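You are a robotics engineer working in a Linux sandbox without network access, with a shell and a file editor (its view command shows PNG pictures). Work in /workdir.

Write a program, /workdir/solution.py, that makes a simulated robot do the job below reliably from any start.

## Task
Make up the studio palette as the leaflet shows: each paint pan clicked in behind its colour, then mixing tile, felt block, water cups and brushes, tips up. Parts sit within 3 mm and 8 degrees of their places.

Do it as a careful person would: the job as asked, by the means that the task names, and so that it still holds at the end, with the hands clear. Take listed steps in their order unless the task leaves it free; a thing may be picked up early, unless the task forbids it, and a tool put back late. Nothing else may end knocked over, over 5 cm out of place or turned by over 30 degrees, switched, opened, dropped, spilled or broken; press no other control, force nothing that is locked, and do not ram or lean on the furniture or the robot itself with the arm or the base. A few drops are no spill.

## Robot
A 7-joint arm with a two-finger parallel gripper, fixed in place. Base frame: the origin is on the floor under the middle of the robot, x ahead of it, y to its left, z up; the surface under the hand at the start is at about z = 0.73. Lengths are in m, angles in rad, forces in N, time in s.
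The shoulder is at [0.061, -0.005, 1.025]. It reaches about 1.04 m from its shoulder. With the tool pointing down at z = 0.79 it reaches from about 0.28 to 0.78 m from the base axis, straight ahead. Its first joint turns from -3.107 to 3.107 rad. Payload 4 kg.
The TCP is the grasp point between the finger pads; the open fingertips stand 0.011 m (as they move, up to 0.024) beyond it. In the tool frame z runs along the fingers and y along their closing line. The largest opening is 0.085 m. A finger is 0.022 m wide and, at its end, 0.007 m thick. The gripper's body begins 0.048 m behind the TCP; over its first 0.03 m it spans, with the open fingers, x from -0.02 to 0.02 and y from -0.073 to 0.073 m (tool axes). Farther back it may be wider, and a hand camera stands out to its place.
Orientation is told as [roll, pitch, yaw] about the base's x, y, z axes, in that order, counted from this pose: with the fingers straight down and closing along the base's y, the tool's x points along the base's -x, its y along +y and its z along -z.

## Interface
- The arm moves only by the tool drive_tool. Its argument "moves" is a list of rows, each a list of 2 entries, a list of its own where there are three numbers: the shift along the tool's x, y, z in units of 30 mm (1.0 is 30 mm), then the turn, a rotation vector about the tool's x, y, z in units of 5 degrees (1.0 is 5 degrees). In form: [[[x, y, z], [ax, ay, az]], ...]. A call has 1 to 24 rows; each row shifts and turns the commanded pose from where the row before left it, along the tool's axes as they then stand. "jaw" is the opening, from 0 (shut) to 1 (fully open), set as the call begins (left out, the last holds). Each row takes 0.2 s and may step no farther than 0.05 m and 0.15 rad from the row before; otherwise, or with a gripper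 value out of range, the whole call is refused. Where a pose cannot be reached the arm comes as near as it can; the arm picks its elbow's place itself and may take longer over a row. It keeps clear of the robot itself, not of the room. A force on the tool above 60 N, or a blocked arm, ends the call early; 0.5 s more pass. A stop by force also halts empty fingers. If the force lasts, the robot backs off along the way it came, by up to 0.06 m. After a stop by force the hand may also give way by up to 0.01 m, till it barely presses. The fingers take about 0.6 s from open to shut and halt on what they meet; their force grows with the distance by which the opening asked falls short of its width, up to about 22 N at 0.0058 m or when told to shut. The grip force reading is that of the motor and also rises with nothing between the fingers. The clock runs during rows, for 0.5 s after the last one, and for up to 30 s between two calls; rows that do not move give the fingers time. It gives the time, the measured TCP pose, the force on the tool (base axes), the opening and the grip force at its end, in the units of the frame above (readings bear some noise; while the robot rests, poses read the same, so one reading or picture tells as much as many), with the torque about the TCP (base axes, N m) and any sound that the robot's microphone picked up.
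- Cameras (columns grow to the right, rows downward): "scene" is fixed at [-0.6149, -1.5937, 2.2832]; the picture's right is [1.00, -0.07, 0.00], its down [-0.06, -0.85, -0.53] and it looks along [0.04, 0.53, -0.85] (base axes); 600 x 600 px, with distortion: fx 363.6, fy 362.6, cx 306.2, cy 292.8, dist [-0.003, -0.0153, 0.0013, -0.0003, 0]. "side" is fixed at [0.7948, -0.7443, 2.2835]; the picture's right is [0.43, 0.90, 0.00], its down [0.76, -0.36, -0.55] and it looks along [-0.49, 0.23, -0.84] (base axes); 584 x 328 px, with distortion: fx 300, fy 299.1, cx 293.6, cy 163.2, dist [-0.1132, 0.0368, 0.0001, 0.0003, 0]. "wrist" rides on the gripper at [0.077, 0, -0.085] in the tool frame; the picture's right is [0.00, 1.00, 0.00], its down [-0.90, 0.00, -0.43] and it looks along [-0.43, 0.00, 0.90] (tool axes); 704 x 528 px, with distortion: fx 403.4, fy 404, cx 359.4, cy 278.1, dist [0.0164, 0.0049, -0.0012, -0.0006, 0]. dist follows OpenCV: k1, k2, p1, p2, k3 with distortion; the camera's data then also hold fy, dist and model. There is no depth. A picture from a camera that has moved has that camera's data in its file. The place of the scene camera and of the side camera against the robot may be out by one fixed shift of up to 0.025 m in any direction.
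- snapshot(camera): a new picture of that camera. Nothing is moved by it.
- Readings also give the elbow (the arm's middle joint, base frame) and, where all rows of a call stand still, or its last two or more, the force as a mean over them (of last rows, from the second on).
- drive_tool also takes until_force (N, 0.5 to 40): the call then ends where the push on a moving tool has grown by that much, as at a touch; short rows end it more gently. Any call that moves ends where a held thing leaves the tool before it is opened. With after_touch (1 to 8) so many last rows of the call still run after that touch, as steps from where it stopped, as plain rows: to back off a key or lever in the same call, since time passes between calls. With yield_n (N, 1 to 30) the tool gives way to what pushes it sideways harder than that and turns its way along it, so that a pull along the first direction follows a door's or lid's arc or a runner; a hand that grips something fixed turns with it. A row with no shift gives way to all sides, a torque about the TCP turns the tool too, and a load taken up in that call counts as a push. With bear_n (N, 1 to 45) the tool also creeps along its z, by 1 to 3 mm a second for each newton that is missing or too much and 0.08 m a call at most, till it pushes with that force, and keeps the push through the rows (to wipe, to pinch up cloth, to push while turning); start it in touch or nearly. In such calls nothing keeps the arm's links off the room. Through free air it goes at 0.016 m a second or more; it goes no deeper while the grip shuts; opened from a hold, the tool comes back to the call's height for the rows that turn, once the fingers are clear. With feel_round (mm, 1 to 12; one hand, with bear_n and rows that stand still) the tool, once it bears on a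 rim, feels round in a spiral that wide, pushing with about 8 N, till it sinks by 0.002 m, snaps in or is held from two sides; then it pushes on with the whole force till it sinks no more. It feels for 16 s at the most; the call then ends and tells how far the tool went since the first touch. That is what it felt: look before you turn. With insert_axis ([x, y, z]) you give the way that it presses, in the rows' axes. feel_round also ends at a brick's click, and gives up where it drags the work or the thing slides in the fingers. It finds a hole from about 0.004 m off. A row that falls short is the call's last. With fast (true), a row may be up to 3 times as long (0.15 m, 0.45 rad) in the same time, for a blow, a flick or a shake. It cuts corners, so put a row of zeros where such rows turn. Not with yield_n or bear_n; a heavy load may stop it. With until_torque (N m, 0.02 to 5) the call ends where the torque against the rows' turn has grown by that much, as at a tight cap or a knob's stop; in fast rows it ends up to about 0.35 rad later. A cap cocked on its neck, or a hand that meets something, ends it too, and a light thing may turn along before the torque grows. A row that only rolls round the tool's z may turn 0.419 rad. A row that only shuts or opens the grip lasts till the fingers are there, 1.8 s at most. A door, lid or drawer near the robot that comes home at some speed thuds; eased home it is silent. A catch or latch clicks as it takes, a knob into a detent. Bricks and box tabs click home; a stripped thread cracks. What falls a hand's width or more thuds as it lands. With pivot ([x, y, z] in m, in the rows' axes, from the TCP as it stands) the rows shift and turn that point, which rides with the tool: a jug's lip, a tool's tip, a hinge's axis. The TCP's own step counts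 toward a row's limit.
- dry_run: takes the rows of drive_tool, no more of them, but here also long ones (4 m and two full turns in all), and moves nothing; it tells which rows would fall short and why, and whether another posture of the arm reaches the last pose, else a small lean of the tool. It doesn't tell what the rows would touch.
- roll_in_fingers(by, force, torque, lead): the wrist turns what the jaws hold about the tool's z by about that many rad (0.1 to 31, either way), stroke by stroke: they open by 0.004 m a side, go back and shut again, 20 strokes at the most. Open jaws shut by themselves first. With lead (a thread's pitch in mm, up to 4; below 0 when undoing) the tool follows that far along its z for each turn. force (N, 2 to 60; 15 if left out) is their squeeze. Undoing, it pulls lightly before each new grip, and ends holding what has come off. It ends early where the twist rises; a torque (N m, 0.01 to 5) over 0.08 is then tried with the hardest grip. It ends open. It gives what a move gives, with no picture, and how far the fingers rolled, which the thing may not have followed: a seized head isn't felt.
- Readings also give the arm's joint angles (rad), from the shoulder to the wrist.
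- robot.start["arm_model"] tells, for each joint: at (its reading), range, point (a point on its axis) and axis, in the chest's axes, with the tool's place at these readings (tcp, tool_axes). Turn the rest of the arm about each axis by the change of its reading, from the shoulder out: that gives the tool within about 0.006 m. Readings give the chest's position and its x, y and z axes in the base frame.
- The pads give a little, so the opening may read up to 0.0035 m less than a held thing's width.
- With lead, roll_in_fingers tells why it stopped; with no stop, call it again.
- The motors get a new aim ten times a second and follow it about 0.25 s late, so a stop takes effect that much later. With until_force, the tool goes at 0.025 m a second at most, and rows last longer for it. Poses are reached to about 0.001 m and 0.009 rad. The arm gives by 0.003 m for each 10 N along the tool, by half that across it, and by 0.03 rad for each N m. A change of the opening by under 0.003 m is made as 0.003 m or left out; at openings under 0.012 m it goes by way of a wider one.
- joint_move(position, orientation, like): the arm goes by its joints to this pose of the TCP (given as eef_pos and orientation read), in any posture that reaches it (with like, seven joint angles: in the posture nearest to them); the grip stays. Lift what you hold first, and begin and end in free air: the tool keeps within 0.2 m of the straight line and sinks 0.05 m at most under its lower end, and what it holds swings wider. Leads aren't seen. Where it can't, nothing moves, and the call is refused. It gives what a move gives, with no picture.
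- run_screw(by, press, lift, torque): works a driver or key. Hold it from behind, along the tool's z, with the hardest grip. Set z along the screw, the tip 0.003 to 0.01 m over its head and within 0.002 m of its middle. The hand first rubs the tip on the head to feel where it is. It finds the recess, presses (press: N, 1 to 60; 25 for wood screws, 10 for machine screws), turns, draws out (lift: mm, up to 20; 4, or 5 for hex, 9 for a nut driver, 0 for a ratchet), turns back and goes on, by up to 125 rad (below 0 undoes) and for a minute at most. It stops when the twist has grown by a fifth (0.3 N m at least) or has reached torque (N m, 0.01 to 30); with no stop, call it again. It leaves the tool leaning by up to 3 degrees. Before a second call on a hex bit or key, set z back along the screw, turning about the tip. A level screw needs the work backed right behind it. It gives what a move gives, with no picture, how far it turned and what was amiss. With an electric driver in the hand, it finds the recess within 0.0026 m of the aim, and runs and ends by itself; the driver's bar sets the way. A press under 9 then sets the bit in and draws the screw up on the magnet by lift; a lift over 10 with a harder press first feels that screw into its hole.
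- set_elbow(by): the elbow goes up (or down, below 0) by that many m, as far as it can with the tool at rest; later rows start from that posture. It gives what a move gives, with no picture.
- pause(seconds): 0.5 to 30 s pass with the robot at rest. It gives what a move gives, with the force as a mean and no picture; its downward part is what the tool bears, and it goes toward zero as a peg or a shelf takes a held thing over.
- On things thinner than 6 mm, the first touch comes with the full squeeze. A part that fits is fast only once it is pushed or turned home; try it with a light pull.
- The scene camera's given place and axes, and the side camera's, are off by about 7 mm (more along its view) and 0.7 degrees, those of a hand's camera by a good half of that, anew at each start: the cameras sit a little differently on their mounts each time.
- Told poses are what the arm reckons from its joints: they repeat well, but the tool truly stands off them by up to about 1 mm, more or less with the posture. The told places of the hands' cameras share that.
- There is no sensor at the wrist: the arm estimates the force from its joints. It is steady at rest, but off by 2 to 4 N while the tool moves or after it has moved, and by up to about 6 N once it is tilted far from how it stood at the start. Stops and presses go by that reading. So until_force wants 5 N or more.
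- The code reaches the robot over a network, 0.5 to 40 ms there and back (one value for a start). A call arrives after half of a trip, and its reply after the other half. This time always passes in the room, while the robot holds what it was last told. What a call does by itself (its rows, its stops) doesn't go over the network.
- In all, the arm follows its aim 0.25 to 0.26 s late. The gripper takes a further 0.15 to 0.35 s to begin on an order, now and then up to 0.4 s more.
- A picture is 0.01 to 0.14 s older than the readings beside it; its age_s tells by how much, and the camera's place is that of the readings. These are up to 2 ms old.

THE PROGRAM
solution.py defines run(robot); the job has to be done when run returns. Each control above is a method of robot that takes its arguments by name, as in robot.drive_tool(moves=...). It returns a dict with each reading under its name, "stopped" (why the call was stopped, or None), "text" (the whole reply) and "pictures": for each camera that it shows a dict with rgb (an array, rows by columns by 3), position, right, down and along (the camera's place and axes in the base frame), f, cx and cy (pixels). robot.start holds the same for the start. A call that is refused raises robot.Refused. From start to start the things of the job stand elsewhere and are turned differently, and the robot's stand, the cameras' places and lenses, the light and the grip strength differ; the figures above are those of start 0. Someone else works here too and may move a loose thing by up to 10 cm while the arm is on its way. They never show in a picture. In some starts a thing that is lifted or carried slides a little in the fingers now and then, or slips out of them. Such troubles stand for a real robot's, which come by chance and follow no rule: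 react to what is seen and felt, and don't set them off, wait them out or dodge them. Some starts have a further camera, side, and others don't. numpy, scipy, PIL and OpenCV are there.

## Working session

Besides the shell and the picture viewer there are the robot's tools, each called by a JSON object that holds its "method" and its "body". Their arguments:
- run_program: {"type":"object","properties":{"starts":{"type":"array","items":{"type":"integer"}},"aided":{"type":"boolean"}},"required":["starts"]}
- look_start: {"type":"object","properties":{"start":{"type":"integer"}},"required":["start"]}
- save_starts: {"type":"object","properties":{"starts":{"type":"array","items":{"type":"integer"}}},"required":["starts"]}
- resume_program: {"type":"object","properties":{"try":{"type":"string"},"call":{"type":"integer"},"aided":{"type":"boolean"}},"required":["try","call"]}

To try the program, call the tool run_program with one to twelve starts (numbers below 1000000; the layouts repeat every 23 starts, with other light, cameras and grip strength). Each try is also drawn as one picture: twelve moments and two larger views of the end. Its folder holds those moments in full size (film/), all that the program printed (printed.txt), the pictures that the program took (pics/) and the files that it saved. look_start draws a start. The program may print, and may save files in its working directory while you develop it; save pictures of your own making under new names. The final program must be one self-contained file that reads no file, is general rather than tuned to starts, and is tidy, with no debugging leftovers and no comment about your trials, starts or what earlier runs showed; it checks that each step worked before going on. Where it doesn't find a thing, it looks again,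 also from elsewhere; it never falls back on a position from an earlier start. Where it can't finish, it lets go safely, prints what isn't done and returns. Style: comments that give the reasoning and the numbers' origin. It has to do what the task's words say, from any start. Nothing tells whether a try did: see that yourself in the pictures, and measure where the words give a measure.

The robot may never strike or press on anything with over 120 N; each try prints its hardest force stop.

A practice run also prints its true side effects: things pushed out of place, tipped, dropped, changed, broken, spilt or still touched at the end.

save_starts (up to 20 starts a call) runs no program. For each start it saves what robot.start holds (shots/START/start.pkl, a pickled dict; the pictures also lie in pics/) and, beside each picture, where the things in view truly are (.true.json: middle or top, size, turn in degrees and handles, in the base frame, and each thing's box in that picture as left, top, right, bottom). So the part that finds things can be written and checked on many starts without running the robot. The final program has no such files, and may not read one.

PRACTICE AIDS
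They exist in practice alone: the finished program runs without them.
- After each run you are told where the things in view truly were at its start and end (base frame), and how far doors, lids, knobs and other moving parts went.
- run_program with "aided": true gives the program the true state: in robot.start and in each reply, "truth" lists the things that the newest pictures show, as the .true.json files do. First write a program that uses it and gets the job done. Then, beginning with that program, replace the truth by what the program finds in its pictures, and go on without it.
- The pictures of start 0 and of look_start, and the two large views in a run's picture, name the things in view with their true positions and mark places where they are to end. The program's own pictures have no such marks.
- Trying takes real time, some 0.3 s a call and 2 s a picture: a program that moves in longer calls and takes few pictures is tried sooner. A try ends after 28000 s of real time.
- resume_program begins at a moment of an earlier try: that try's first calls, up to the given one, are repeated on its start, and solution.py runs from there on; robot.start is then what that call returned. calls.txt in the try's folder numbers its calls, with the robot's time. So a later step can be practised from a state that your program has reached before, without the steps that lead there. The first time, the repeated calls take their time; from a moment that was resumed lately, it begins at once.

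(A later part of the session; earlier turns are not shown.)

```bash
cd /workdir && cat src/a_geom.py src/b_shapes.py src/c_kit.py
```

```text
import copy
import itertools
import re
from dataclasses import dataclass

import cv2
import numpy as np
from scipy.ndimage import gaussian_filter1d, maximum_filter
from scipy.optimize import least_squares, linear_sum_assignment
from scipy.spatial.transform import Rotation

MM = 1e-3
DEG = np.pi / 180
UP = np.array([0.0, 0.0, 1.0])
inv = np.linalg.inv
norm = np.linalg.norm


class Trouble(Exception):
    """A step did not work; the message says what was seen or felt."""


# ---------------------------------------------------------------------------
# Poses are 4 x 4 matrices.

def pose(place=(0, 0, 0), turn=(0, 0, 0)):
    """The pose at a place, turned by a rotation vector."""
    frame = np.eye(4)
    frame[:3, :3] = Rotation.from_rotvec(turn).as_matrix()
    frame[:3, 3] = place
    return frame


def level_pose(place, yaw=0.0):
    return pose(place, UP * yaw)


def shifted(frame, shift):
    """The pose shifted along the base's axes."""
    return pose(shift) @ frame


def turned_about(frame, point, turn):
    """The pose turned about a point by a rotation vector in the base's axes."""
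    return pose(point, turn) @ pose(-point) @ frame


def at_height(frame, z):
    return shifted(frame, UP * (z - frame[2, 3]))


def nudged(frame, step):
    """The pose after a shift and a turn along its own axes (six numbers)."""
    return frame @ pose(step[:3], step[3:])


def step_between(a, b):
    """The six numbers that nudge pose a into pose b."""
    change = inv(a) @ b
    return np.r_[change[:3, 3], Rotation.from_matrix(change[:3, :3]).as_rotvec()]


def between(a, b, share):
    """A pose on the straight way from a to b."""
    return nudged(a, share * step_between(a, b))


def put(frame, points):
    return np.asarray(points) @ frame[:3, :3].T + frame[:3, 3]


def yaw_of(frame):
    return np.arctan2(frame[1, 0], frame[0, 0])


def bearing_of(place):
    return float(np.arctan2(place[1], place[0]))


def toward(bearing):
    return np.array([np.cos(bearing), np.sin(bearing), 0.0])


def tilt_of(frame):
    return np.arccos(np.clip(frame[2, 2], -1, 1))


def wrap(angle, period=2 * np.pi):
    return (angle + period / 2) % period - period / 2


def unit(vectors):
    return vectors / np.maximum(norm(vectors, axis=-1, keepdims=True), 1e-12)


def box_corners(low, high):
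    return np.array(list(itertools.product(*zip(low, high))))


# ---------------------------------------------------------------------------
# Outlines. A shape, as the camera sees it, is a table with one row for each sample of an edge:
# its place, its direction, the way to the inside, and how the inside differs from the outside.

BRIGHT, DARK, RED, ANY = range(4)
PLACE, ALONG, INWARD, CONTRAST = slice(0, 3), slice(3, 6), slice(6, 9), 9


def edge_rows(places, along, inward, contrast):
    rows = np.zeros((len(places), 10))
    rows[:, PLACE], rows[:, ALONG], rows[:, INWARD] = places, along, inward
    rows[:, CONTRAST] = contrast
    return rows


def rectangle(middle, size, contrast, pitch, corner):
    """The four sides of a level rectangle, sampled every `pitch` and `corner` short of the ends."""
    sides = []
    for along, across in ((0, 1), (1, 0)):
        half = size[along] / 2 - corner
        steps = np.linspace(-half, half, max(2, round(2 * half / pitch) + 1))
        for side in (-1, 1):
            outward = side * np.eye(3)[across]
            places = middle + np.outer(steps, np.eye(3)[along]) + outward * size[across] / 2
            sides.append(edge_rows(places, np.eye(3)[along], -outward, contrast))
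    return np.vstack(sides)


def circle(middle, radius, contrast, count):
    angles = np.arange(count) * 2 * np.pi / count
    outward = np.c_[np.cos(angles), np.sin(angles), np.zeros(count)]
    return edge_rows(middle + radius * outward, np.cross(UP, outward), -outward, contrast)


def facing(rows, eye):
    """The samples whose outer side is turned to the eye."""
    return rows[np.sum((eye - rows[:, PLACE]) * rows[:, INWARD], axis=1) < 0]


def above(outline, height):
    """The outline of a part that stands this deep in a hole."""
    def rest(eye):
        rows = outline(eye)
        return rows[rows[:, 2] > height]
    return rest


def riding(outline, frame):
    """The outline of a part that has this pose, told in the frame that the pose refers to."""
    def moved(eye):
        rows = outline(put(inv(frame), eye))
        turned = [rows[:, columns] @ frame[:3, :3].T for columns in (ALONG, INWARD)]
        return edge_rows(put(frame, rows[:, PLACE]), *turned, rows[:, CONTRAST])
    return moved


def box_silhouette(size, radius, eye, contrast, pitch):
    """The outline of a box with rounded edges that stands on the origin. It is the outline of the
    box's sharp core, pushed out by the radius at right angles to the line of sight."""
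    core = np.array(size) / 2 - radius
    middle = UP * size[2] / 2
    edges = []
    for axis, signs in itertools.product(range(3), itertools.product((-1, 1), repeat=2)):
        along = np.eye(3)[axis]
        quadrant = np.insert(np.array(signs, float), axis, 0)
        half = core[axis] - radius
        steps = np.linspace(-half, half, max(2, round(2 * half / pitch) + 1))
        places = middle + quadrant * core + np.outer(steps, along)
        outward = unit(np.cross(along, places[0] - eye))
        outward *= np.sign(outward @ quadrant)
        if np.all(outward * quadrant >= 0):
            edges.append(edge_rows(places + radius * outward, along, -outward, contrast))
    return np.vstack(edges)


def box_creases(size, radius, eye, pitch):
    """Where a white box's top meets the sides that the eye sees, which lie in shade. The light
    falls off about 60 degrees down the rounded edge."""
    inset, drop = radius * (1 - np.sin(60 * DEG)), radius * (1 - np.cos(60 * DEG))
    return facing(rectangle(UP * (size[2] - drop), size[:2] - 2 * inset, BRIGHT, pitch, radius), eye)


def lathe_silhouette(profile, eye, contrast, pitch):
    """The two sides of a thing turned about z, from its profile of (height, radius) pairs."""
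    heights = np.arange(profile[0, 0], profile[-1, 0], pitch)
    radii = np.interp(heights, *profile.T)
    flare = np.gradient(radii, heights)
    sideways = unit(np.cross(UP, eye))
    return np.vstack([edge_rows(np.outer(heights, UP) + np.outer(radii, outward),
                                UP + np.outer(flare, outward), -outward, contrast)
                      for outward in (sideways, -sideways)])


# ---------------------------------------------------------------------------
# The kit. All sizes were measured on the kit itself, from several sides with the wrist camera.
# The palette's frame lies in the middle of its top face, with x to the user's right and y away
# from the user. A part's frame lies in the middle of its foot, with x along its length.

PALETTE_SIZE = np.array([310, 176, 20]) * MM
RECESS_DEPTH = 6 * MM
POCKETS = [np.array([x, y, 0]) * MM for y in (8.1, -47.9) for x in range(-125, 51, 35)]
STRIPS = [np.array([-37.5, y, 0.3]) * MM for y in (-16, -72)]
SWATCHES = [np.array([x, y, 0.3]) * MM for y in (-16, -72) for x in range(-125, 51, 35)]
TILE_RECESS = np.array([-85, 60, 0]) * MM
FELT_RECESS = np.array([18, 60, 0]) * MM
CUP_RECESSES = [np.array([115, y, 0]) * MM for y in (6, -52)]
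HOLDER_TOP, HOLDER_SIZE = np.array([112.5, 63, 22]) * MM, np.array([76, 28, 22]) * MM
BRUSH_HOLES = [np.array([x, 63, 22]) * MM for x in (135, 90)]

STRIP_EDGES = np.vstack([rectangle(middle, (210 * MM, 14 * MM), BRIGHT, 5 * MM, 2 * MM)
                         for middle in STRIPS])
SWATCH_EDGES = np.vstack([rectangle(middle, (28 * MM, 11.8 * MM), DARK, 6 * MM, 4.5 * MM)
                          for middle in SWATCHES])
HOLE_EDGES = np.vstack([circle(middle, 4.7 * MM, DARK, 16) for middle in BRUSH_HOLES])
BORDER_EDGES = np.vstack([
    rectangle(np.zeros(3), PALETTE_SIZE, ANY, 8 * MM, 4 * MM),
    rectangle(HOLDER_TOP, HOLDER_SIZE, ANY, 4 * MM, 3 * MM)])
RECESS_EDGES = np.vstack(
    [rectangle(middle, (20.9 * MM, 30.9 * MM), DARK, 6 * MM, 4 * MM) for middle in POCKETS]
    + [rectangle(TILE_RECESS, (112 * MM, 40 * MM), DARK, 6 * MM, 4 * MM),
       rectangle(FELT_RECESS, (47.9 * MM, 33.9 * MM), DARK, 6 * MM, 4 * MM)]
    + [circle(middle, 20.75 * MM, DARK, 32) for middle in CUP_RECESSES])

# Top edges for keeping the hand clear: of the palette, and of the rack in which the brushes wait.
PALETTE_POINTS = rectangle(np.zeros(3), PALETTE_SIZE, ANY, 8 * MM, 0)[:, PLACE]
HOLDER_POINTS = rectangle(HOLDER_TOP, HOLDER_SIZE, ANY, 8 * MM, 0)[:, PLACE]
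RACK_HEIGHT, RACK_PITCH = 26 * MM, 70 * MM
RACK_POINTS = rectangle(UP * RACK_HEIGHT, (120 * MM, 30 * MM), ANY, 8 * MM, 0)[:, PLACE]


def palette_outline(eye):
    """A recess's rim shows only where the dark wall under it is seen at least 3 pixels wide, and
    the brush holder hides what lies behind it."""
    sight = eye - RECESS_EDGES[:, PLACE]
    wall_angle = RECESS_DEPTH * np.sum(sight * RECESS_EDGES[:, INWARD], axis=1) / np.sum(sight ** 2, axis=1)
    rows = np.vstack([STRIP_EDGES, SWATCH_EDGES, HOLE_EDGES, BORDER_EDGES, RECESS_EDGES[wall_angle > 3 / 400]])
    hidden = np.zeros(len(rows), bool)
    for height in np.linspace(0, HOLDER_TOP[2], 4):
        crossing = rows[:, :2] + (eye[:2] - rows[:, :2]) * height / eye[2]
        hidden |= np.all(np.abs(crossing - HOLDER_TOP[:2]) < HOLDER_SIZE[:2] / 2 + MM, axis=1)
    return rows[~hidden | (rows[:, 2] > MM)]


PAN_SHELL = np.array([29.85, 19.9, 14.6]) * MM
PAN_PAINT = np.array([27.45, 17.5, 15.7]) * MM
BRUSH_PROFILE = np.array([(2.5, 3.7), (27, 3.7), (50.3, 5.8), (77.8, 5.8), (95, 4),
                          (113, 3.3), (120, 4), (135, 0.3)]) * MM
FERRULE = 95 * MM


def pan_outline(eye):
    """A white shell, and the paint that stands a little proud of it and hides its far rim."""
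    shell = box_silhouette(PAN_SHELL, 1 * MM, eye, ANY, 2 * MM)
    paint = rectangle(UP * PAN_SHELL[2], PAN_PAINT, DARK, 2 * MM, 2.5 * MM)
    slant = np.sum(unit(paint[:, PLACE] - eye) * -paint[:, INWARD], axis=1)
    return np.vstack([shell, paint[(slant < 0.35) & (eye[2] > PAN_SHELL[2])]])


def tile_outline(eye):
    return np.vstack([box_silhouette(TILE.size, 2.2 * MM, eye, ANY, 3 * MM),
                      box_creases(TILE.size, 2.2 * MM, eye, 3 * MM)])


def felt_outline(eye):
    return box_silhouette(FELT.size, 2.7 * MM, eye, ANY, 2.5 * MM)


CUP_RIM = np.vstack([circle(UP * 38 * MM, 16.9 * MM, DARK, 40), circle(UP * 38 * MM, 20.1 * MM, BRIGHT, 40)])


def cup_outline(eye):
    foot = facing(circle(np.zeros(3), 19.3 * MM, ANY, 48), eye)
    wall = lathe_silhouette(np.array([(3, 19.3), (30, 19.9)]) * MM, eye, ANY, 3 * MM)
    return np.vstack([CUP_RIM, foot, wall])


def brush_outline(eye):
    """The red handle with both its ends, and the bristles; the ferrule only mirrors the room."""
    near_side = unit(eye * [1, 1, 0])
    sides = lathe_silhouette(BRUSH_PROFILE, eye, RED, 2.5 * MM)
    bristles = sides[sides[:, 2] > 115 * MM]
    bristles[:, CONTRAST] = ANY
    ends = []
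    for height, radius, inward in ((1.5 * MM, 3.7 * MM, UP), (FERRULE, 4 * MM, -UP)):
        ring = circle(UP * height, radius, RED, 36)
        ring = ring[ring[:, INWARD] @ near_side < -0.7]
        ring[:, INWARD] = inward
        ends.append(ring)
    return np.vstack([sides[sides[:, 2] < FERRULE - MM], bristles, *ends])


@dataclass(eq=False)
class Kind:
    name: str
    size: np.ndarray        # length, width, height
    outline: callable
    face: np.ndarray        # the flat pattern on its top by which it is searched for
    sure: float             # search score plus agreement that no look-alike on the desk reaches
    round: bool
    depth: float            # how deep it goes into the palette
    tips: float             # how high above its foot the fingers end
    pad: float              # how far up the pads its axis crosses their middle
    leans: tuple            # the hand's leans to choose from, in degrees

    def corners(self):
        return box_corners(self.size * [-0.5, -0.5, 0], self.size * [0.5, 0.5, 1])

    def box(self):
        return self.corners()[None, [0, -1]]

    def middle(self):
        return UP * self.size[2] / 2

    def turns(self):
        """The turns about z that leave it looking the same."""
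        return [pose(turn=UP * angle * DEG) for angle in range(0, 360, 10 if self.round else 180)]

    def points(self):
        """Points all round its sides, for keeping the hand off it."""
        ring = (circle(np.zeros(3), self.size[0] / 2, ANY, 12) if self.round
                else rectangle(np.zeros(3), self.size, ANY, 8 * MM, 0))[:, PLACE]
        heights = np.linspace(0, self.size[2], 2 + int(self.size[2] / (12 * MM)))
        return np.vstack([ring + UP * height for height in heights])

    def sunk_outline(self):
        """What shows of it in a recess, in the holder or in the rack."""
        return above(self.outline, RACK_HEIGHT + 2 * MM if self is BRUSH else self.depth + MM)


def top_face(length, width, contrast=BRIGHT):
    return rectangle(np.zeros(3), (length * MM, width * MM), contrast, 2 * MM, 2.5 * MM)


# The fingers end 1.5 mm above the palette when a flat part is home. The brush is taken by the
# thick of its handle with a leaning hand, which lets its bristles pass in front of the palm.
PAN = Kind("paint pan", np.array([30, 20, 16]) * MM, pan_outline,
           np.vstack([top_face(30.5, 20.5), top_face(27, 17, DARK)]), sure=1.1,
           round=False, depth=RECESS_DEPTH, tips=7.5 * MM, pad=4 * MM, leans=(0, 8, 14, 20))
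TILE = Kind("mixing tile", np.array([110, 37.9, 16.2]) * MM, tile_outline, top_face(109, 37), sure=1.48,
            round=False, depth=RECESS_DEPTH, tips=7.5 * MM, pad=4 * MM, leans=(0, 10))
FELT = Kind("felt block", np.array([45.9, 31.85, 21.85]) * MM, felt_outline, top_face(44.5, 30.5), sure=1.6,
            round=False, depth=RECESS_DEPTH, tips=8.5 * MM, pad=7 * MM, leans=(0, 10, 20))
CUP = Kind("water cup", np.array([40, 40, 38]) * MM, cup_outline, CUP_RIM, sure=1.1,
           round=True, depth=RECESS_DEPTH, tips=17 * MM, pad=10 * MM, leans=(0, 10, 20))
BRUSH = Kind("brush", np.array([12, 12, 135]) * MM, brush_outline, None, sure=0.75,
             round=True, depth=22 * MM, tips=59 * MM, pad=24 * MM, leans=(32, 38))


# ---------------------------------------------------------------------------
# The hand

FINGER_WIDTH = 22 * MM


def hand_pose(place, yaw=0.0, lean=0.0):
    """Fingers down and closing across the heading `yaw`; a lean swings them toward that heading."""
    return level_pose(place, yaw) @ pose(turn=(0, np.pi - lean, 0))


def heading_of(tool):
    """The hand's yaw, counted so that it stays clear of the last joint's end (a little above 0)."""
    return wrap(np.arctan2(-tool[0, 1], tool[1, 1]) + 90 * DEG) - 90 * DEG


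def halfway_between(start, goal):
    """The tool's pose halfway, turning the way round that the last joint allows."""
    half_turn = level_pose((0, 0, 0), (heading_of(goal) - heading_of(start)) / 2)
    halfway = between(half_turn @ start, inv(half_turn) @ goal, 0.5)
    halfway[:3, 3] = (start[:3, 3] + goal[:3, 3]) / 2
    return halfway


def finger_reach(opening):
    """How far the fingertips stand beyond the TCP; they swing back as they open (found by touch)."""
    return np.interp(opening, np.array([0, 20, 40, 60, 85]) * MM, np.array([24, 24.2, 22.5, 19, 11]) * MM)


def finger_boxes(opening):
    """Both fingers as boxes in the tool frame: the pad, its carrier, and the links above. Their
    steps were found by lowering a finger past an edge."""
    tip, inner = finger_reach(opening), opening / 2
    right = [((-11, 0, -38), (11, 7, 0)), ((-11, 0, -38), (11, 12.5, -6.5)),
             ((-14, 0, -55), (14, 18, -28)), ((-20, 0, -75), (20, 38, -45))]
    right = np.array(right) * MM + [0, inner, tip]
    left = np.sort(right * [1, -1, 1], axis=1)
    return np.vstack([right, left])


def hand_boxes(opening):
    """The fingers, the palm as told, and a generous allowance for the wrist and the camera."""
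    span = opening / 2 / MM + 38
    body = [((-20, -span, -78), (20, span, -48)), ((-42, -42, -300), (42, 42, -78)),
            ((20, -45, -125), (100, 45, -75))]
    return np.vstack([finger_boxes(opening), np.array(body) * MM])


def clearance(frame, boxes, points):
    """The least distance from the points to boxes that ride on a pose."""
    local = put(inv(frame), points)[:, None]
    return norm(np.maximum(np.maximum(boxes[:, 0] - local, local - boxes[:, 1]), 0), axis=2).min()


def hover_pose(tool, kind, frame, gap=28 * MM):
    """The tool raised from a grasp until its fingers are this far over the part."""
    fingers = put(tool, np.vstack([box_corners(*box) for box in finger_boxes(kind.size[1])]))
    return shifted(tool, UP * (put(frame, kind.corners())[:, 2].max() + gap - fingers[:, 2].min()))


@dataclass(eq=False)
class Grasp:
    tips: np.ndarray    # the pose of the spot between the fingertips, in the part's frame
    width: float        # of the part between the fingers
    cost: float = 0.0

    @property
    def tool(self):
        return self.tips @ pose((0, 0, -finger_reach(self.width)))


def finger_dip(lean):
    """How far the corner of a leaning finger lies under the middle of its tip."""
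    return FINGER_WIDTH / 2 * abs(np.sin(lean))


def upright_grasps(kind):
    """Across the part's width or, as a second choice, across its length if the hand spans that."""
    ways = [(0.0, kind.size[1], 0)]
    if kind.size[1] < kind.size[0] < 50 * MM:
        ways.append((np.pi / 2, kind.size[0], 9))
    for (yaw, width, cost), lean in itertools.product(ways, np.radians(kind.leans)):
        tips = toward(yaw) * kind.pad * np.sin(lean) + UP * (kind.tips + finger_dip(lean))
        yield Grasp(hand_pose(tips, yaw, lean), width, cost + lean / (25 * DEG))


def lying_grasp(kind, frame, heading, lean):
    """Round the middle of a fallen part: 4 mm past it, if that keeps the fingers off the floor."""
    corners = put(frame, kind.corners())
    tips = corners.mean(axis=0)
    tips[2] = max(tips[2] - 4 * MM, corners[:, 2].min() + 1.5 * MM + finger_dip(lean))
    across = np.abs(toward(heading + np.pi / 2) @ frame[:3, :3]).argmax()
    return Grasp(inv(frame) @ hand_pose(tips, heading, lean), kind.size[across], abs(lean) / (25 * DEG))
```

```bash
cd /workdir && cat src/d_view.py src/e_find.py src/f_arm.py
```

```text
# ---------------------------------------------------------------------------
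# Seeing

class View:
    """One picture of the wrist camera. `mount` corrects the camera's told pose."""

    def __init__(self, picture, mount, tool, opening):
        self.rgb = picture["rgb"].astype(np.float32)
        self.focal = np.array([picture["f"], picture.get("fy", picture["f"])])
        self.centre = np.array([picture["cx"], picture["cy"]])
        self.distortion = picture.get("dist", np.zeros(5))
        axes = np.stack([picture["right"], picture["down"], picture["along"]], axis=1)
        self.told = pose(picture["position"], Rotation.from_matrix(axes).as_rotvec())
        self.camera = self.told @ mount
        self.tool = tool
        # Every paint, the woods and the desk lack at least one primary, so the weakest channel
        # sets white things off from all of them. Red less green does that for the brushes.
        self.whiteness = self.rgb.min(axis=2)
        self.layers = np.dstack([self.whiteness, self.rgb[..., 0] - self.rgb[..., 1]])
        # The area is 1 where the picture is 3 pixels clear of its border and of the fingers.
        self.area = np.pad(np.ones_like(self.whiteness)[4:-4, 4:-4], 4)
        self.area = self.behind(put(tool, box_corners(*box)) for box in finger_boxes(opening)).area

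    def behind(self, bodies):
        """The same view less what these bodies (sets of corners) hide."""
        view = copy.copy(self)
        view.area = self.area.copy()
        for corners in bodies:
            hull = cv2.convexHull(np.clip(self.project(corners), -3000, 3000).astype(np.int32))
            cv2.fillConvexPoly(view.area, hull, 0)
            cv2.polylines(view.area, [hull], True, 0, thickness=6)
        return view

    def project(self, points):
        seen = put(inv(self.camera), points)
        x, y = np.moveaxis(seen[..., :2] / np.maximum(seen[..., 2:], 5 * MM), -1, 0)
        k1, k2, p1, p2, k3 = self.distortion
        r2 = np.minimum(x * x + y * y, 4.0)
        gain = 1 + r2 * (k1 + r2 * (k2 + r2 * k3))
        bent = [x * gain + 2 * p1 * x * y + p2 * (r2 + 2 * x * x),
                y * gain + 2 * p2 * x * y + p1 * (r2 + 2 * y * y)]
        return np.stack(bent, axis=-1) * self.focal + self.centre

    def point_at(self, pixel, z):
        """Where a pixel's ray meets the height z (the slight distortion is left out)."""
        ray = self.camera[:3, :3] @ np.r_[(pixel - self.centre) / self.focal, 1]
        return self.camera[:3, 3] + ray * (z - self.camera[2, 3]) / min(ray[2], -0.05)

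    def eye_in(self, frame):
        return put(inv(frame), self.camera[:3, 3])

    @staticmethod
    def sample(image, pixels, border=cv2.BORDER_REPLICATE):
        return cv2.remap(image, pixels.astype(np.float32), None, cv2.INTER_LINEAR, borderMode=border)

    def shows(self, points):
        return self.sample(self.area, self.project(points)[None], cv2.BORDER_CONSTANT)[0] > 0.99

    def colour(self, frame, size):
        """The median colour of a rectangle about a pose's origin, or None if most of it is hidden."""
        grid = itertools.product(*(np.linspace(-side / 2, side / 2, 9) for side in size), [0])
        points = put(frame, list(grid))
        points = points[self.shows(points)]
        if len(points) < 40:
            return None
        return np.median(self.sample(self.rgb, self.project(points)[None])[0], axis=0)

    def find_edges(self, frame, outline, reach):
        """Looks `reach` pixels to both sides of each sample of an outline for its edge."""
        whole = outline(self.eye_in(frame))
        rows = whole[self.shows(put(frame, whole[:, PLACE]))]
        if not len(rows):
            return Edges(self, rows[:, PLACE], rows[:, :2], rows[:, :2], np.zeros(0, bool), len(whole))
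        pixels, along, inward = (self.project(put(frame, rows[:, PLACE] + 0.1 * MM * way))
                                 for way in (0, rows[:, ALONG], rows[:, INWARD]))
        along = unit(along - pixels)
        normals = along[:, ::-1] * [-1, 1]
        normals *= np.sign(np.sum(normals * (inward - pixels), axis=1))[:, None]

        # Four parallel scans are averaged against the grain; slopes are in levels per pixel.
        offsets = np.arange(-reach - 2.5, reach + 2.6, 0.5)
        scans = [pixels[:, None] + offsets[:, None] * normals[:, None] + beside * along[:, None]
                 for beside in (-1.5, -0.5, 0.5, 1.5)]
        profiles = np.mean([np.dstack([self.sample(self.layers, scan), self.sample(self.rgb, scan)])
                            for scan in scans], axis=0)
        slopes = 2 * gaussian_filter1d(profiles, 1.5, axis=1, order=1)
        kinds = [slopes[..., 0], -slopes[..., 0], slopes[..., 1], norm(slopes[..., 2:], axis=2) / 1.7]
        strength = np.choose(rows[:, CONTRAST].astype(int)[:, None], kinds)[:, 4:-4]
        offsets = offsets[5:-5]

        before, here, after = strength[:, :-2], strength[:, 1:-1], strength[:, 2:]
        peaks = (here >= before) & (here > after) & (here > 2.5)
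        merit = peaks * np.sqrt(np.abs(here)) * np.exp(-0.5 * (offsets / reach) ** 2)
        best = np.arange(len(rows)), merit.argmax(axis=1)
        bend = np.minimum(before[best] - 2 * here[best] + after[best], -1e-6)
        found = offsets[best[1]] + 0.25 * (before[best] - after[best]) / bend
        edges = pixels + found[:, None] * normals
        return Edges(self, rows[:, PLACE], normals, edges, peaks[best], len(whole))


@dataclass
class Edges:
    view: View
    places: np.ndarray      # the outline's samples that are in view
    normals: np.ndarray     # their normals in the picture
    pixels: np.ndarray      # where the edges lie
    found: np.ndarray       # for which samples there is one
    total: int              # the number of all samples

    def misses(self, frame):
        pixels = self.view.project(put(frame, self.places))
        return np.sum((pixels - self.pixels) * self.normals, axis=1)


@dataclass
class Fit:
    frame: np.ndarray
    agreement: float    # share of the outline in view that lies within a pixel of an edge
    in_view: float      # share of the outline that is in view


def fit_outline(outline, guess, doubt, *views, reach=6.0):
    """Fits a pose so that outline(eye) lies on the edges in the views. `doubt` holds six standard
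    deviations of the guess, along and about its axes."""
    def misses(trial):
        return np.concatenate([edges.misses(nudged(guess, trial)) for edges in seen])

    step = np.zeros(6)
    for span in np.maximum(np.round(2 * reach * 0.65 ** np.arange(6)) / 2, 2.0):
        seen = [view.find_edges(nudged(guess, step), outline, span) for view in views]
        found = np.concatenate([edges.found for edges in seen])
        if found.sum() < 6:
            return Fit(guess, 0.0, 0.0)
        slopes = np.stack([misses(step + change) - misses(step) for change in 1e-5 * np.eye(6)], 1) / 1e-5
        for _ in range(4):
            # Edges are good to 0.3 pixel, but neighbours err alike, so each counts as 0.7.
            miss = misses(step)
            weighted = slopes.T * found / (1 + (miss / (0.3 * span)) ** 2) / 0.7 ** 2
            step = step - np.linalg.solve(weighted @ slopes + np.diag(doubt ** -2.0),
                                          weighted @ miss + step / doubt ** 2)
    agreement = np.mean(found / (1 + misses(step) ** 4))
    return Fit(nudged(guess, step), agreement, len(found) / sum(edges.total for edges in seen))


def best_of(fits):
    return max(fits, key=lambda fit: fit.agreement)


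def search_plane(view, rows, z, yaws, cell, count):
    """Rough poses at which a flat pattern of BRIGHT and DARK edges shows at the height z. The
    picture is redrawn as a map of that plane, and its slopes, all cut to about the same strength,
    are correlated with the pattern at each yaw."""
    height, width = view.whiteness.shape
    spread = np.array([view.point_at(corner, z) for corner in box_corners((0, 0), (width, height))])
    below = view.camera[:2, 3]
    low = np.maximum(spread.min(axis=0)[:2], below - 0.3)
    high = np.minimum(spread.max(axis=0)[:2], below + 0.3)
    x, y = np.meshgrid(np.arange(low[0], high[0], cell), np.arange(low[1], high[1], cell))
    pixels = view.project(np.dstack([x, y, np.full_like(x, z)]))
    chart = cv2.GaussianBlur(np.log(view.sample(view.whiteness, pixels) + 20), (0, 0), 0.8)
    slopes = np.array(np.gradient(chart))[::-1]
    slopes *= view.sample(view.area, pixels, cv2.BORDER_CONSTANT)
    slopes /= norm(slopes, axis=0) + 0.03

    half = int(norm(rows[:, :2], axis=1).max() / cell) + 3
    sign = np.where(rows[:, CONTRAST] == DARK, -1, 1) / len(rows)
    best, best_yaw = np.zeros(chart.shape), np.zeros(chart.shape)
    for yaw in yaws:
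        turn = level_pose((0, 0, 0), yaw)
        column, row = (np.round(put(turn, rows[:, PLACE])[:, :2] / cell).astype(int) + half).T
        score = 0
        for slope, inward in zip(slopes, put(turn, rows[:, INWARD]).T):
            kernel = np.zeros((2 * half + 1,) * 2, np.float32)
            np.add.at(kernel, (row, column), sign * inward)
            score = score + cv2.filter2D(slope, -1, kernel, borderType=cv2.BORDER_CONSTANT)
        best_yaw[score > best] = yaw
        best = np.maximum(best, score)
    peaks = np.argwhere((best == maximum_filter(best, int(12 * MM / cell))) & (best > 0.12))
    peaks = sorted(map(tuple, peaks), key=lambda peak: -best[peak])[:count]
    return [(level_pose((x[peak], y[peak], z), best_yaw[peak]), best[peak]) for peak in peaks]


# ---------------------------------------------------------------------------
# Finding things in pictures

FALLEN = 30 * DEG   # a part that is tilted by more does not stand on its foot


def doubts(sideways, height, tilt, yaw):
    """Standard deviations for fit_outline, from millimetres and degrees."""
    return np.array([sideways * MM, sideways * MM, height * MM, tilt * DEG, tilt * DEG, yaw * DEG])


def red_streaks(view):
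    """The pixels at both ends of each oblong red patch."""
    smooth = cv2.GaussianBlur(view.rgb, (0, 0), 1.0) + 15
    red = smooth[..., 0] > 1.57 * smooth[..., 1]
    _, labels, stats, _ = cv2.connectedComponentsWithStats(red.astype(np.uint8))
    for label in 1 + np.flatnonzero(stats[1:, cv2.CC_STAT_AREA] > 100):
        pixels = np.argwhere(labels == label)[:, ::-1].astype(float)
        middle = pixels.mean(axis=0)
        _, spread, (axis, _) = np.linalg.svd(pixels - middle, full_matrices=False)
        if spread[0] > 1.3 * spread[1]:
            yield middle + np.outer(np.percentile((pixels - middle) @ axis, (0.3, 99.7)), axis)


def search_face(view, face, z, size, count):
    """Searches for a part's upper face at turns so close that its ends are 1.25 mm off at most."""
    yaws = [0.0] if face is CUP_RIM else np.arange(-np.pi / 2, np.pi / 2, 2.5 * MM / max(size[:2]))
    return search_plane(view, face, z, yaws, 1 * MM if max(size[:2]) < 42 * MM else 2 * MM, count)


def upright_guesses(view, kind, floor):
    """Rough poses, with their search scores, of parts that stand at about this height."""
    if kind is not BRUSH:
        tops = search_face(view, kind.face, floor + kind.size[2], kind.size, 24 if kind is PAN else 5)
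        return [(at_height(top, floor), score) for top, score in tops]
    # A brush points away from the spot under the camera, so its streak ends outward at the ferrule.
    ferrules = [max((view.point_at(end, floor + FERRULE) for end in ends),
                    key=lambda point: norm(point - view.camera[:3, 3])) for ends in red_streaks(view)]
    return [(level_pose(ferrule - UP * FERRULE), 0.0) for ferrule in ferrules]


def lying_guesses(view, kind, floor):
    """Rough poses of parts that lie at about this height on any face, or of brushes on their side."""
    if kind is BRUSH:
        for ends in red_streaks(view):
            points = [view.point_at(end, floor + kind.size[0] / 2) for end in ends]
            for foot, ferrule in (points, points[::-1]):
                yield level_pose(foot, bearing_of(ferrule - foot)) @ pose(turn=(0, np.pi / 2, 0))
        return
    for axis, quarters in (((1, 0, 0), (0, 2)), ((1, 0, 0), (1, 3)), ((0, 1, 0), (1, 3))):
        turns = [pose(turn=np.array(axis) * quarter * np.pi / 2) for quarter in quarters]
        size = np.abs(turns[0][:3, :3]) @ kind.size
        for top, _ in search_face(view, top_face(*size[:2] / MM), floor + size[2], size, 3):
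            for turn in turns:
                yield top @ pose(-UP * size[2] / 2) @ turn @ pose(-kind.middle())


def fit_standing(view, kind, outline, guess, floor):
    """Fits an upright part on a floor, beginning where the guess's line of sight meets that floor."""
    sight = put(guess, UP * kind.size[2] * 0.7) - view.camera[:3, 3]
    start = level_pose(guess[:3, 3] + sight * (floor - guess[2, 3]) / sight[2], yaw_of(guess))
    return fit_outline(outline, start, doubts(4, 0.3, 0.2, 4), view, reach=4)


def fit_tilted(view, kind, outline, guess):
    """Fits a part that may have a side up on a rim, or may lean in its hole, from each such pose."""
    rolls, pitches = np.outer(RECESS_DEPTH / np.maximum(kind.size[1::-1], 0.7 * kind.size[2]), (0, -1, 1))
    first, *others = (fit_outline(outline, guess @ pose(turn=(roll, pitch, 0)), doubts(2.5, 2.5, 3, 5), view)
                      for roll, pitch in itertools.product(rolls, pitches))
    return first if first.agreement > best_of(others).agreement - 0.04 else best_of(others)


def tone(colour):
    """A colour as three numbers whose distances compare paints. Logarithms make the light's colour
    nearly a mere offset, and brightness, which varies over the desk, counts half."""
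    levels = np.log(colour + 100)
    return levels - 0.5 * levels.mean()


def as_paint(swatch):
    """A paint sends back 0.7 of its matt swatch's light, and 0.05 of white as gloss (gamma 2.2)."""
    return 255 * (0.7 * (swatch / 255) ** 2.2 + 0.05) ** (1 / 2.2)


def paint_tone(view, frame):
    colour = view.colour(frame @ pose(UP * PAN.size[2]), 0.6 * PAN.size[:2])
    return None if colour is None else tone(colour)


# ---------------------------------------------------------------------------
# Moving

ARM_STIFFNESS = 10 / (3 * MM)


class Arm:
    """Drives the tool to poses. Rows add up on the robot's commanded pose, which is not told. It is
    reckoned here as `aim`, and a Kalman filter trims it by the poses measured in free air, which
    scatter about it by 0.3 mm and 3 mrad."""

    SCATTER = np.diag([0.3 * MM] * 3 + [3e-3] * 3) ** 2
    STILL = [[0, 0, 0], [0, 0, 0]]

    def __init__(self, robot):
        self.robot = robot
        self.clicked = False
        self.read(robot.start)
        self.aim, self.aim_doubt = self.tool, self.SCATTER.copy()
        model = robot.start["arm_model"]
        shoulder, elbow, wrist = np.array(model["point"])[[1, 3, 5]]
        self.shoulder = robot.start["chest position"] + shoulder
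        self.length = norm(elbow - shoulder) + norm(wrist - elbow)
        self.hand_length = norm(model["tcp"] - wrist)

    def read(self, reply):
        self.tool = pose(reply["eef_pos"], Rotation.from_euler("xyz", reply["orientation"]).as_rotvec())
        self.tool = self.tool @ hand_pose((0, 0, 0))
        self.opening = reply["grip_width"]
        self.force = norm(reply["ft_force"])
        self.stopped = reply["stopped"] or ("out of reach" if "out of reach" in reply["text"] else None)
        # A pan goes home with a snap, and comes loose with a pop.
        for sound in re.findall(r"\b(?:snap|click|pop)\b", reply["text"].partition("heard")[2]):
            self.clicked = sound != "pop"

    def take_posture(self):
        """Brings the elbow up and the last joint to the side of its end stop from which the hand
        can turn right by most of a turn; heading_of counts on that."""
        bearing = bearing_of(self.tool[:3, 3])
        place = [0.5 * np.cos(bearing), 0.5 * np.sin(bearing), float(self.tool[2, 3])]
        self.read(self.robot.joint_move(position=place, orientation=[0.0, 0.0, bearing - 0.5],
                                        like=[bearing, 0.5, 0.0, 1.4, 0.0, 1.25, np.pi - 0.5]))
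        self.aim, self.aim_doubt = self.tool, self.SCATTER.copy()

    @staticmethod
    def rows(start, goals, pace, turn):
        """Equal steps along straight ways from goal to goal."""
        rows = []
        for goal in goals:
            step = step_between(start, goal)
            count = int(np.ceil(max(norm(step[:3]) / pace, norm(step[3:]) / turn, 1e-6)))
            stops = [between(start, goal, share) for share in np.linspace(0, 1, count + 1)]
            for step in map(step_between, stops, stops[1:]):
                rows.append([(step[:3] / (30 * MM)).tolist(), (step[3:] / (5 * DEG)).tolist()])
            start = goal
        return rows

    def move(self, *goals, pace=40 * MM, rest=0, opening=None, **stops):
        """Goes through the goals at `pace` a row. Gives False if the robot stopped on the way."""
        rows = self.rows(self.aim, goals, pace, 0.13) + [self.STILL] * rest
        if opening is not None:
            stops["jaw"] = float(np.clip(opening / (85 * MM), 0, 1))
        for first in range(0, len(rows), 24):
            self.read(self.robot.drive_tool(moves=rows[first:first + 24], **stops))
            if self.stopped:
                break
        self.follow(goals[-1] if goals else self.aim)
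        return not self.stopped

    def follow(self, goal):
        """Brings the reckoned aim up to date after a move toward the goal."""
        back = inv(goal) @ self.aim
        carry = np.kron(np.eye(2), back[:3, :3])
        carry[:3, 3:] = np.cross(back[:3, 3], back[:3, :3].T).T
        self.aim_doubt = carry @ self.aim_doubt @ carry.T + 0.005 * self.SCATTER
        self.aim = goal
        miss = step_between(goal, self.tool)
        if self.stopped and "row's line" in self.stopped:
            line = np.r_[unit(back[:3, 3]), 0, 0, 0]
            self.aim = nudged(goal, line * (line @ miss))
            self.aim_doubt += np.outer(line, line) * (2 * MM) ** 2
        elif self.stopped or (self.force < 3 and norm(miss[:3]) > 3 * MM):
            self.aim, self.aim_doubt = self.tool, 25 * self.SCATTER
        elif self.force < 3:
            gain = self.aim_doubt @ inv(self.aim_doubt + self.SCATTER)
            self.aim = nudged(goal, gain @ miss)
            self.aim_doubt -= gain @ self.aim_doubt

    def feel_round(self):
        """Bears down lightly and feels round in a small spiral until the load sinks."""
        self.read(self.robot.drive_tool(moves=[self.STILL] * 2, bear_n=9, feel_round=3,
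                                        insert_axis=(-self.tool[2, :3]).tolist()))
        self.aim, self.aim_doubt = self.tool, 25 * self.SCATTER

    def ease_off(self):
        """After a touch, rises to 0.4 mm over where the tool is, so that it bears on nothing."""
        self.move(at_height(self.aim, self.tool[2, 3] + 0.4 * MM))

    def is_at(self, goal, opening):
        """Whether a move to this pose and opening would be too small to matter."""
        step = step_between(self.aim, goal)
        return (norm(step[:3]) < 2 * MM and norm(step[3:]) < 1 * DEG
                and (opening is None or abs(opening - self.opening) < 3 * MM))

    def set_opening(self, opening):
        self.move(rest=1, opening=opening)

    def stretch(self, tool):
        """How far the arm has to be straightened for a pose; 1 is all the way."""
        return norm(put(tool, (0, 0, -self.hand_length)) - self.shoulder) / self.length

    def can_follow(self, goals):
        rows = self.rows(self.aim, goals, 1.0, np.pi)
        return "fall short" not in self.robot.dry_run(moves=rows)["text"]
```

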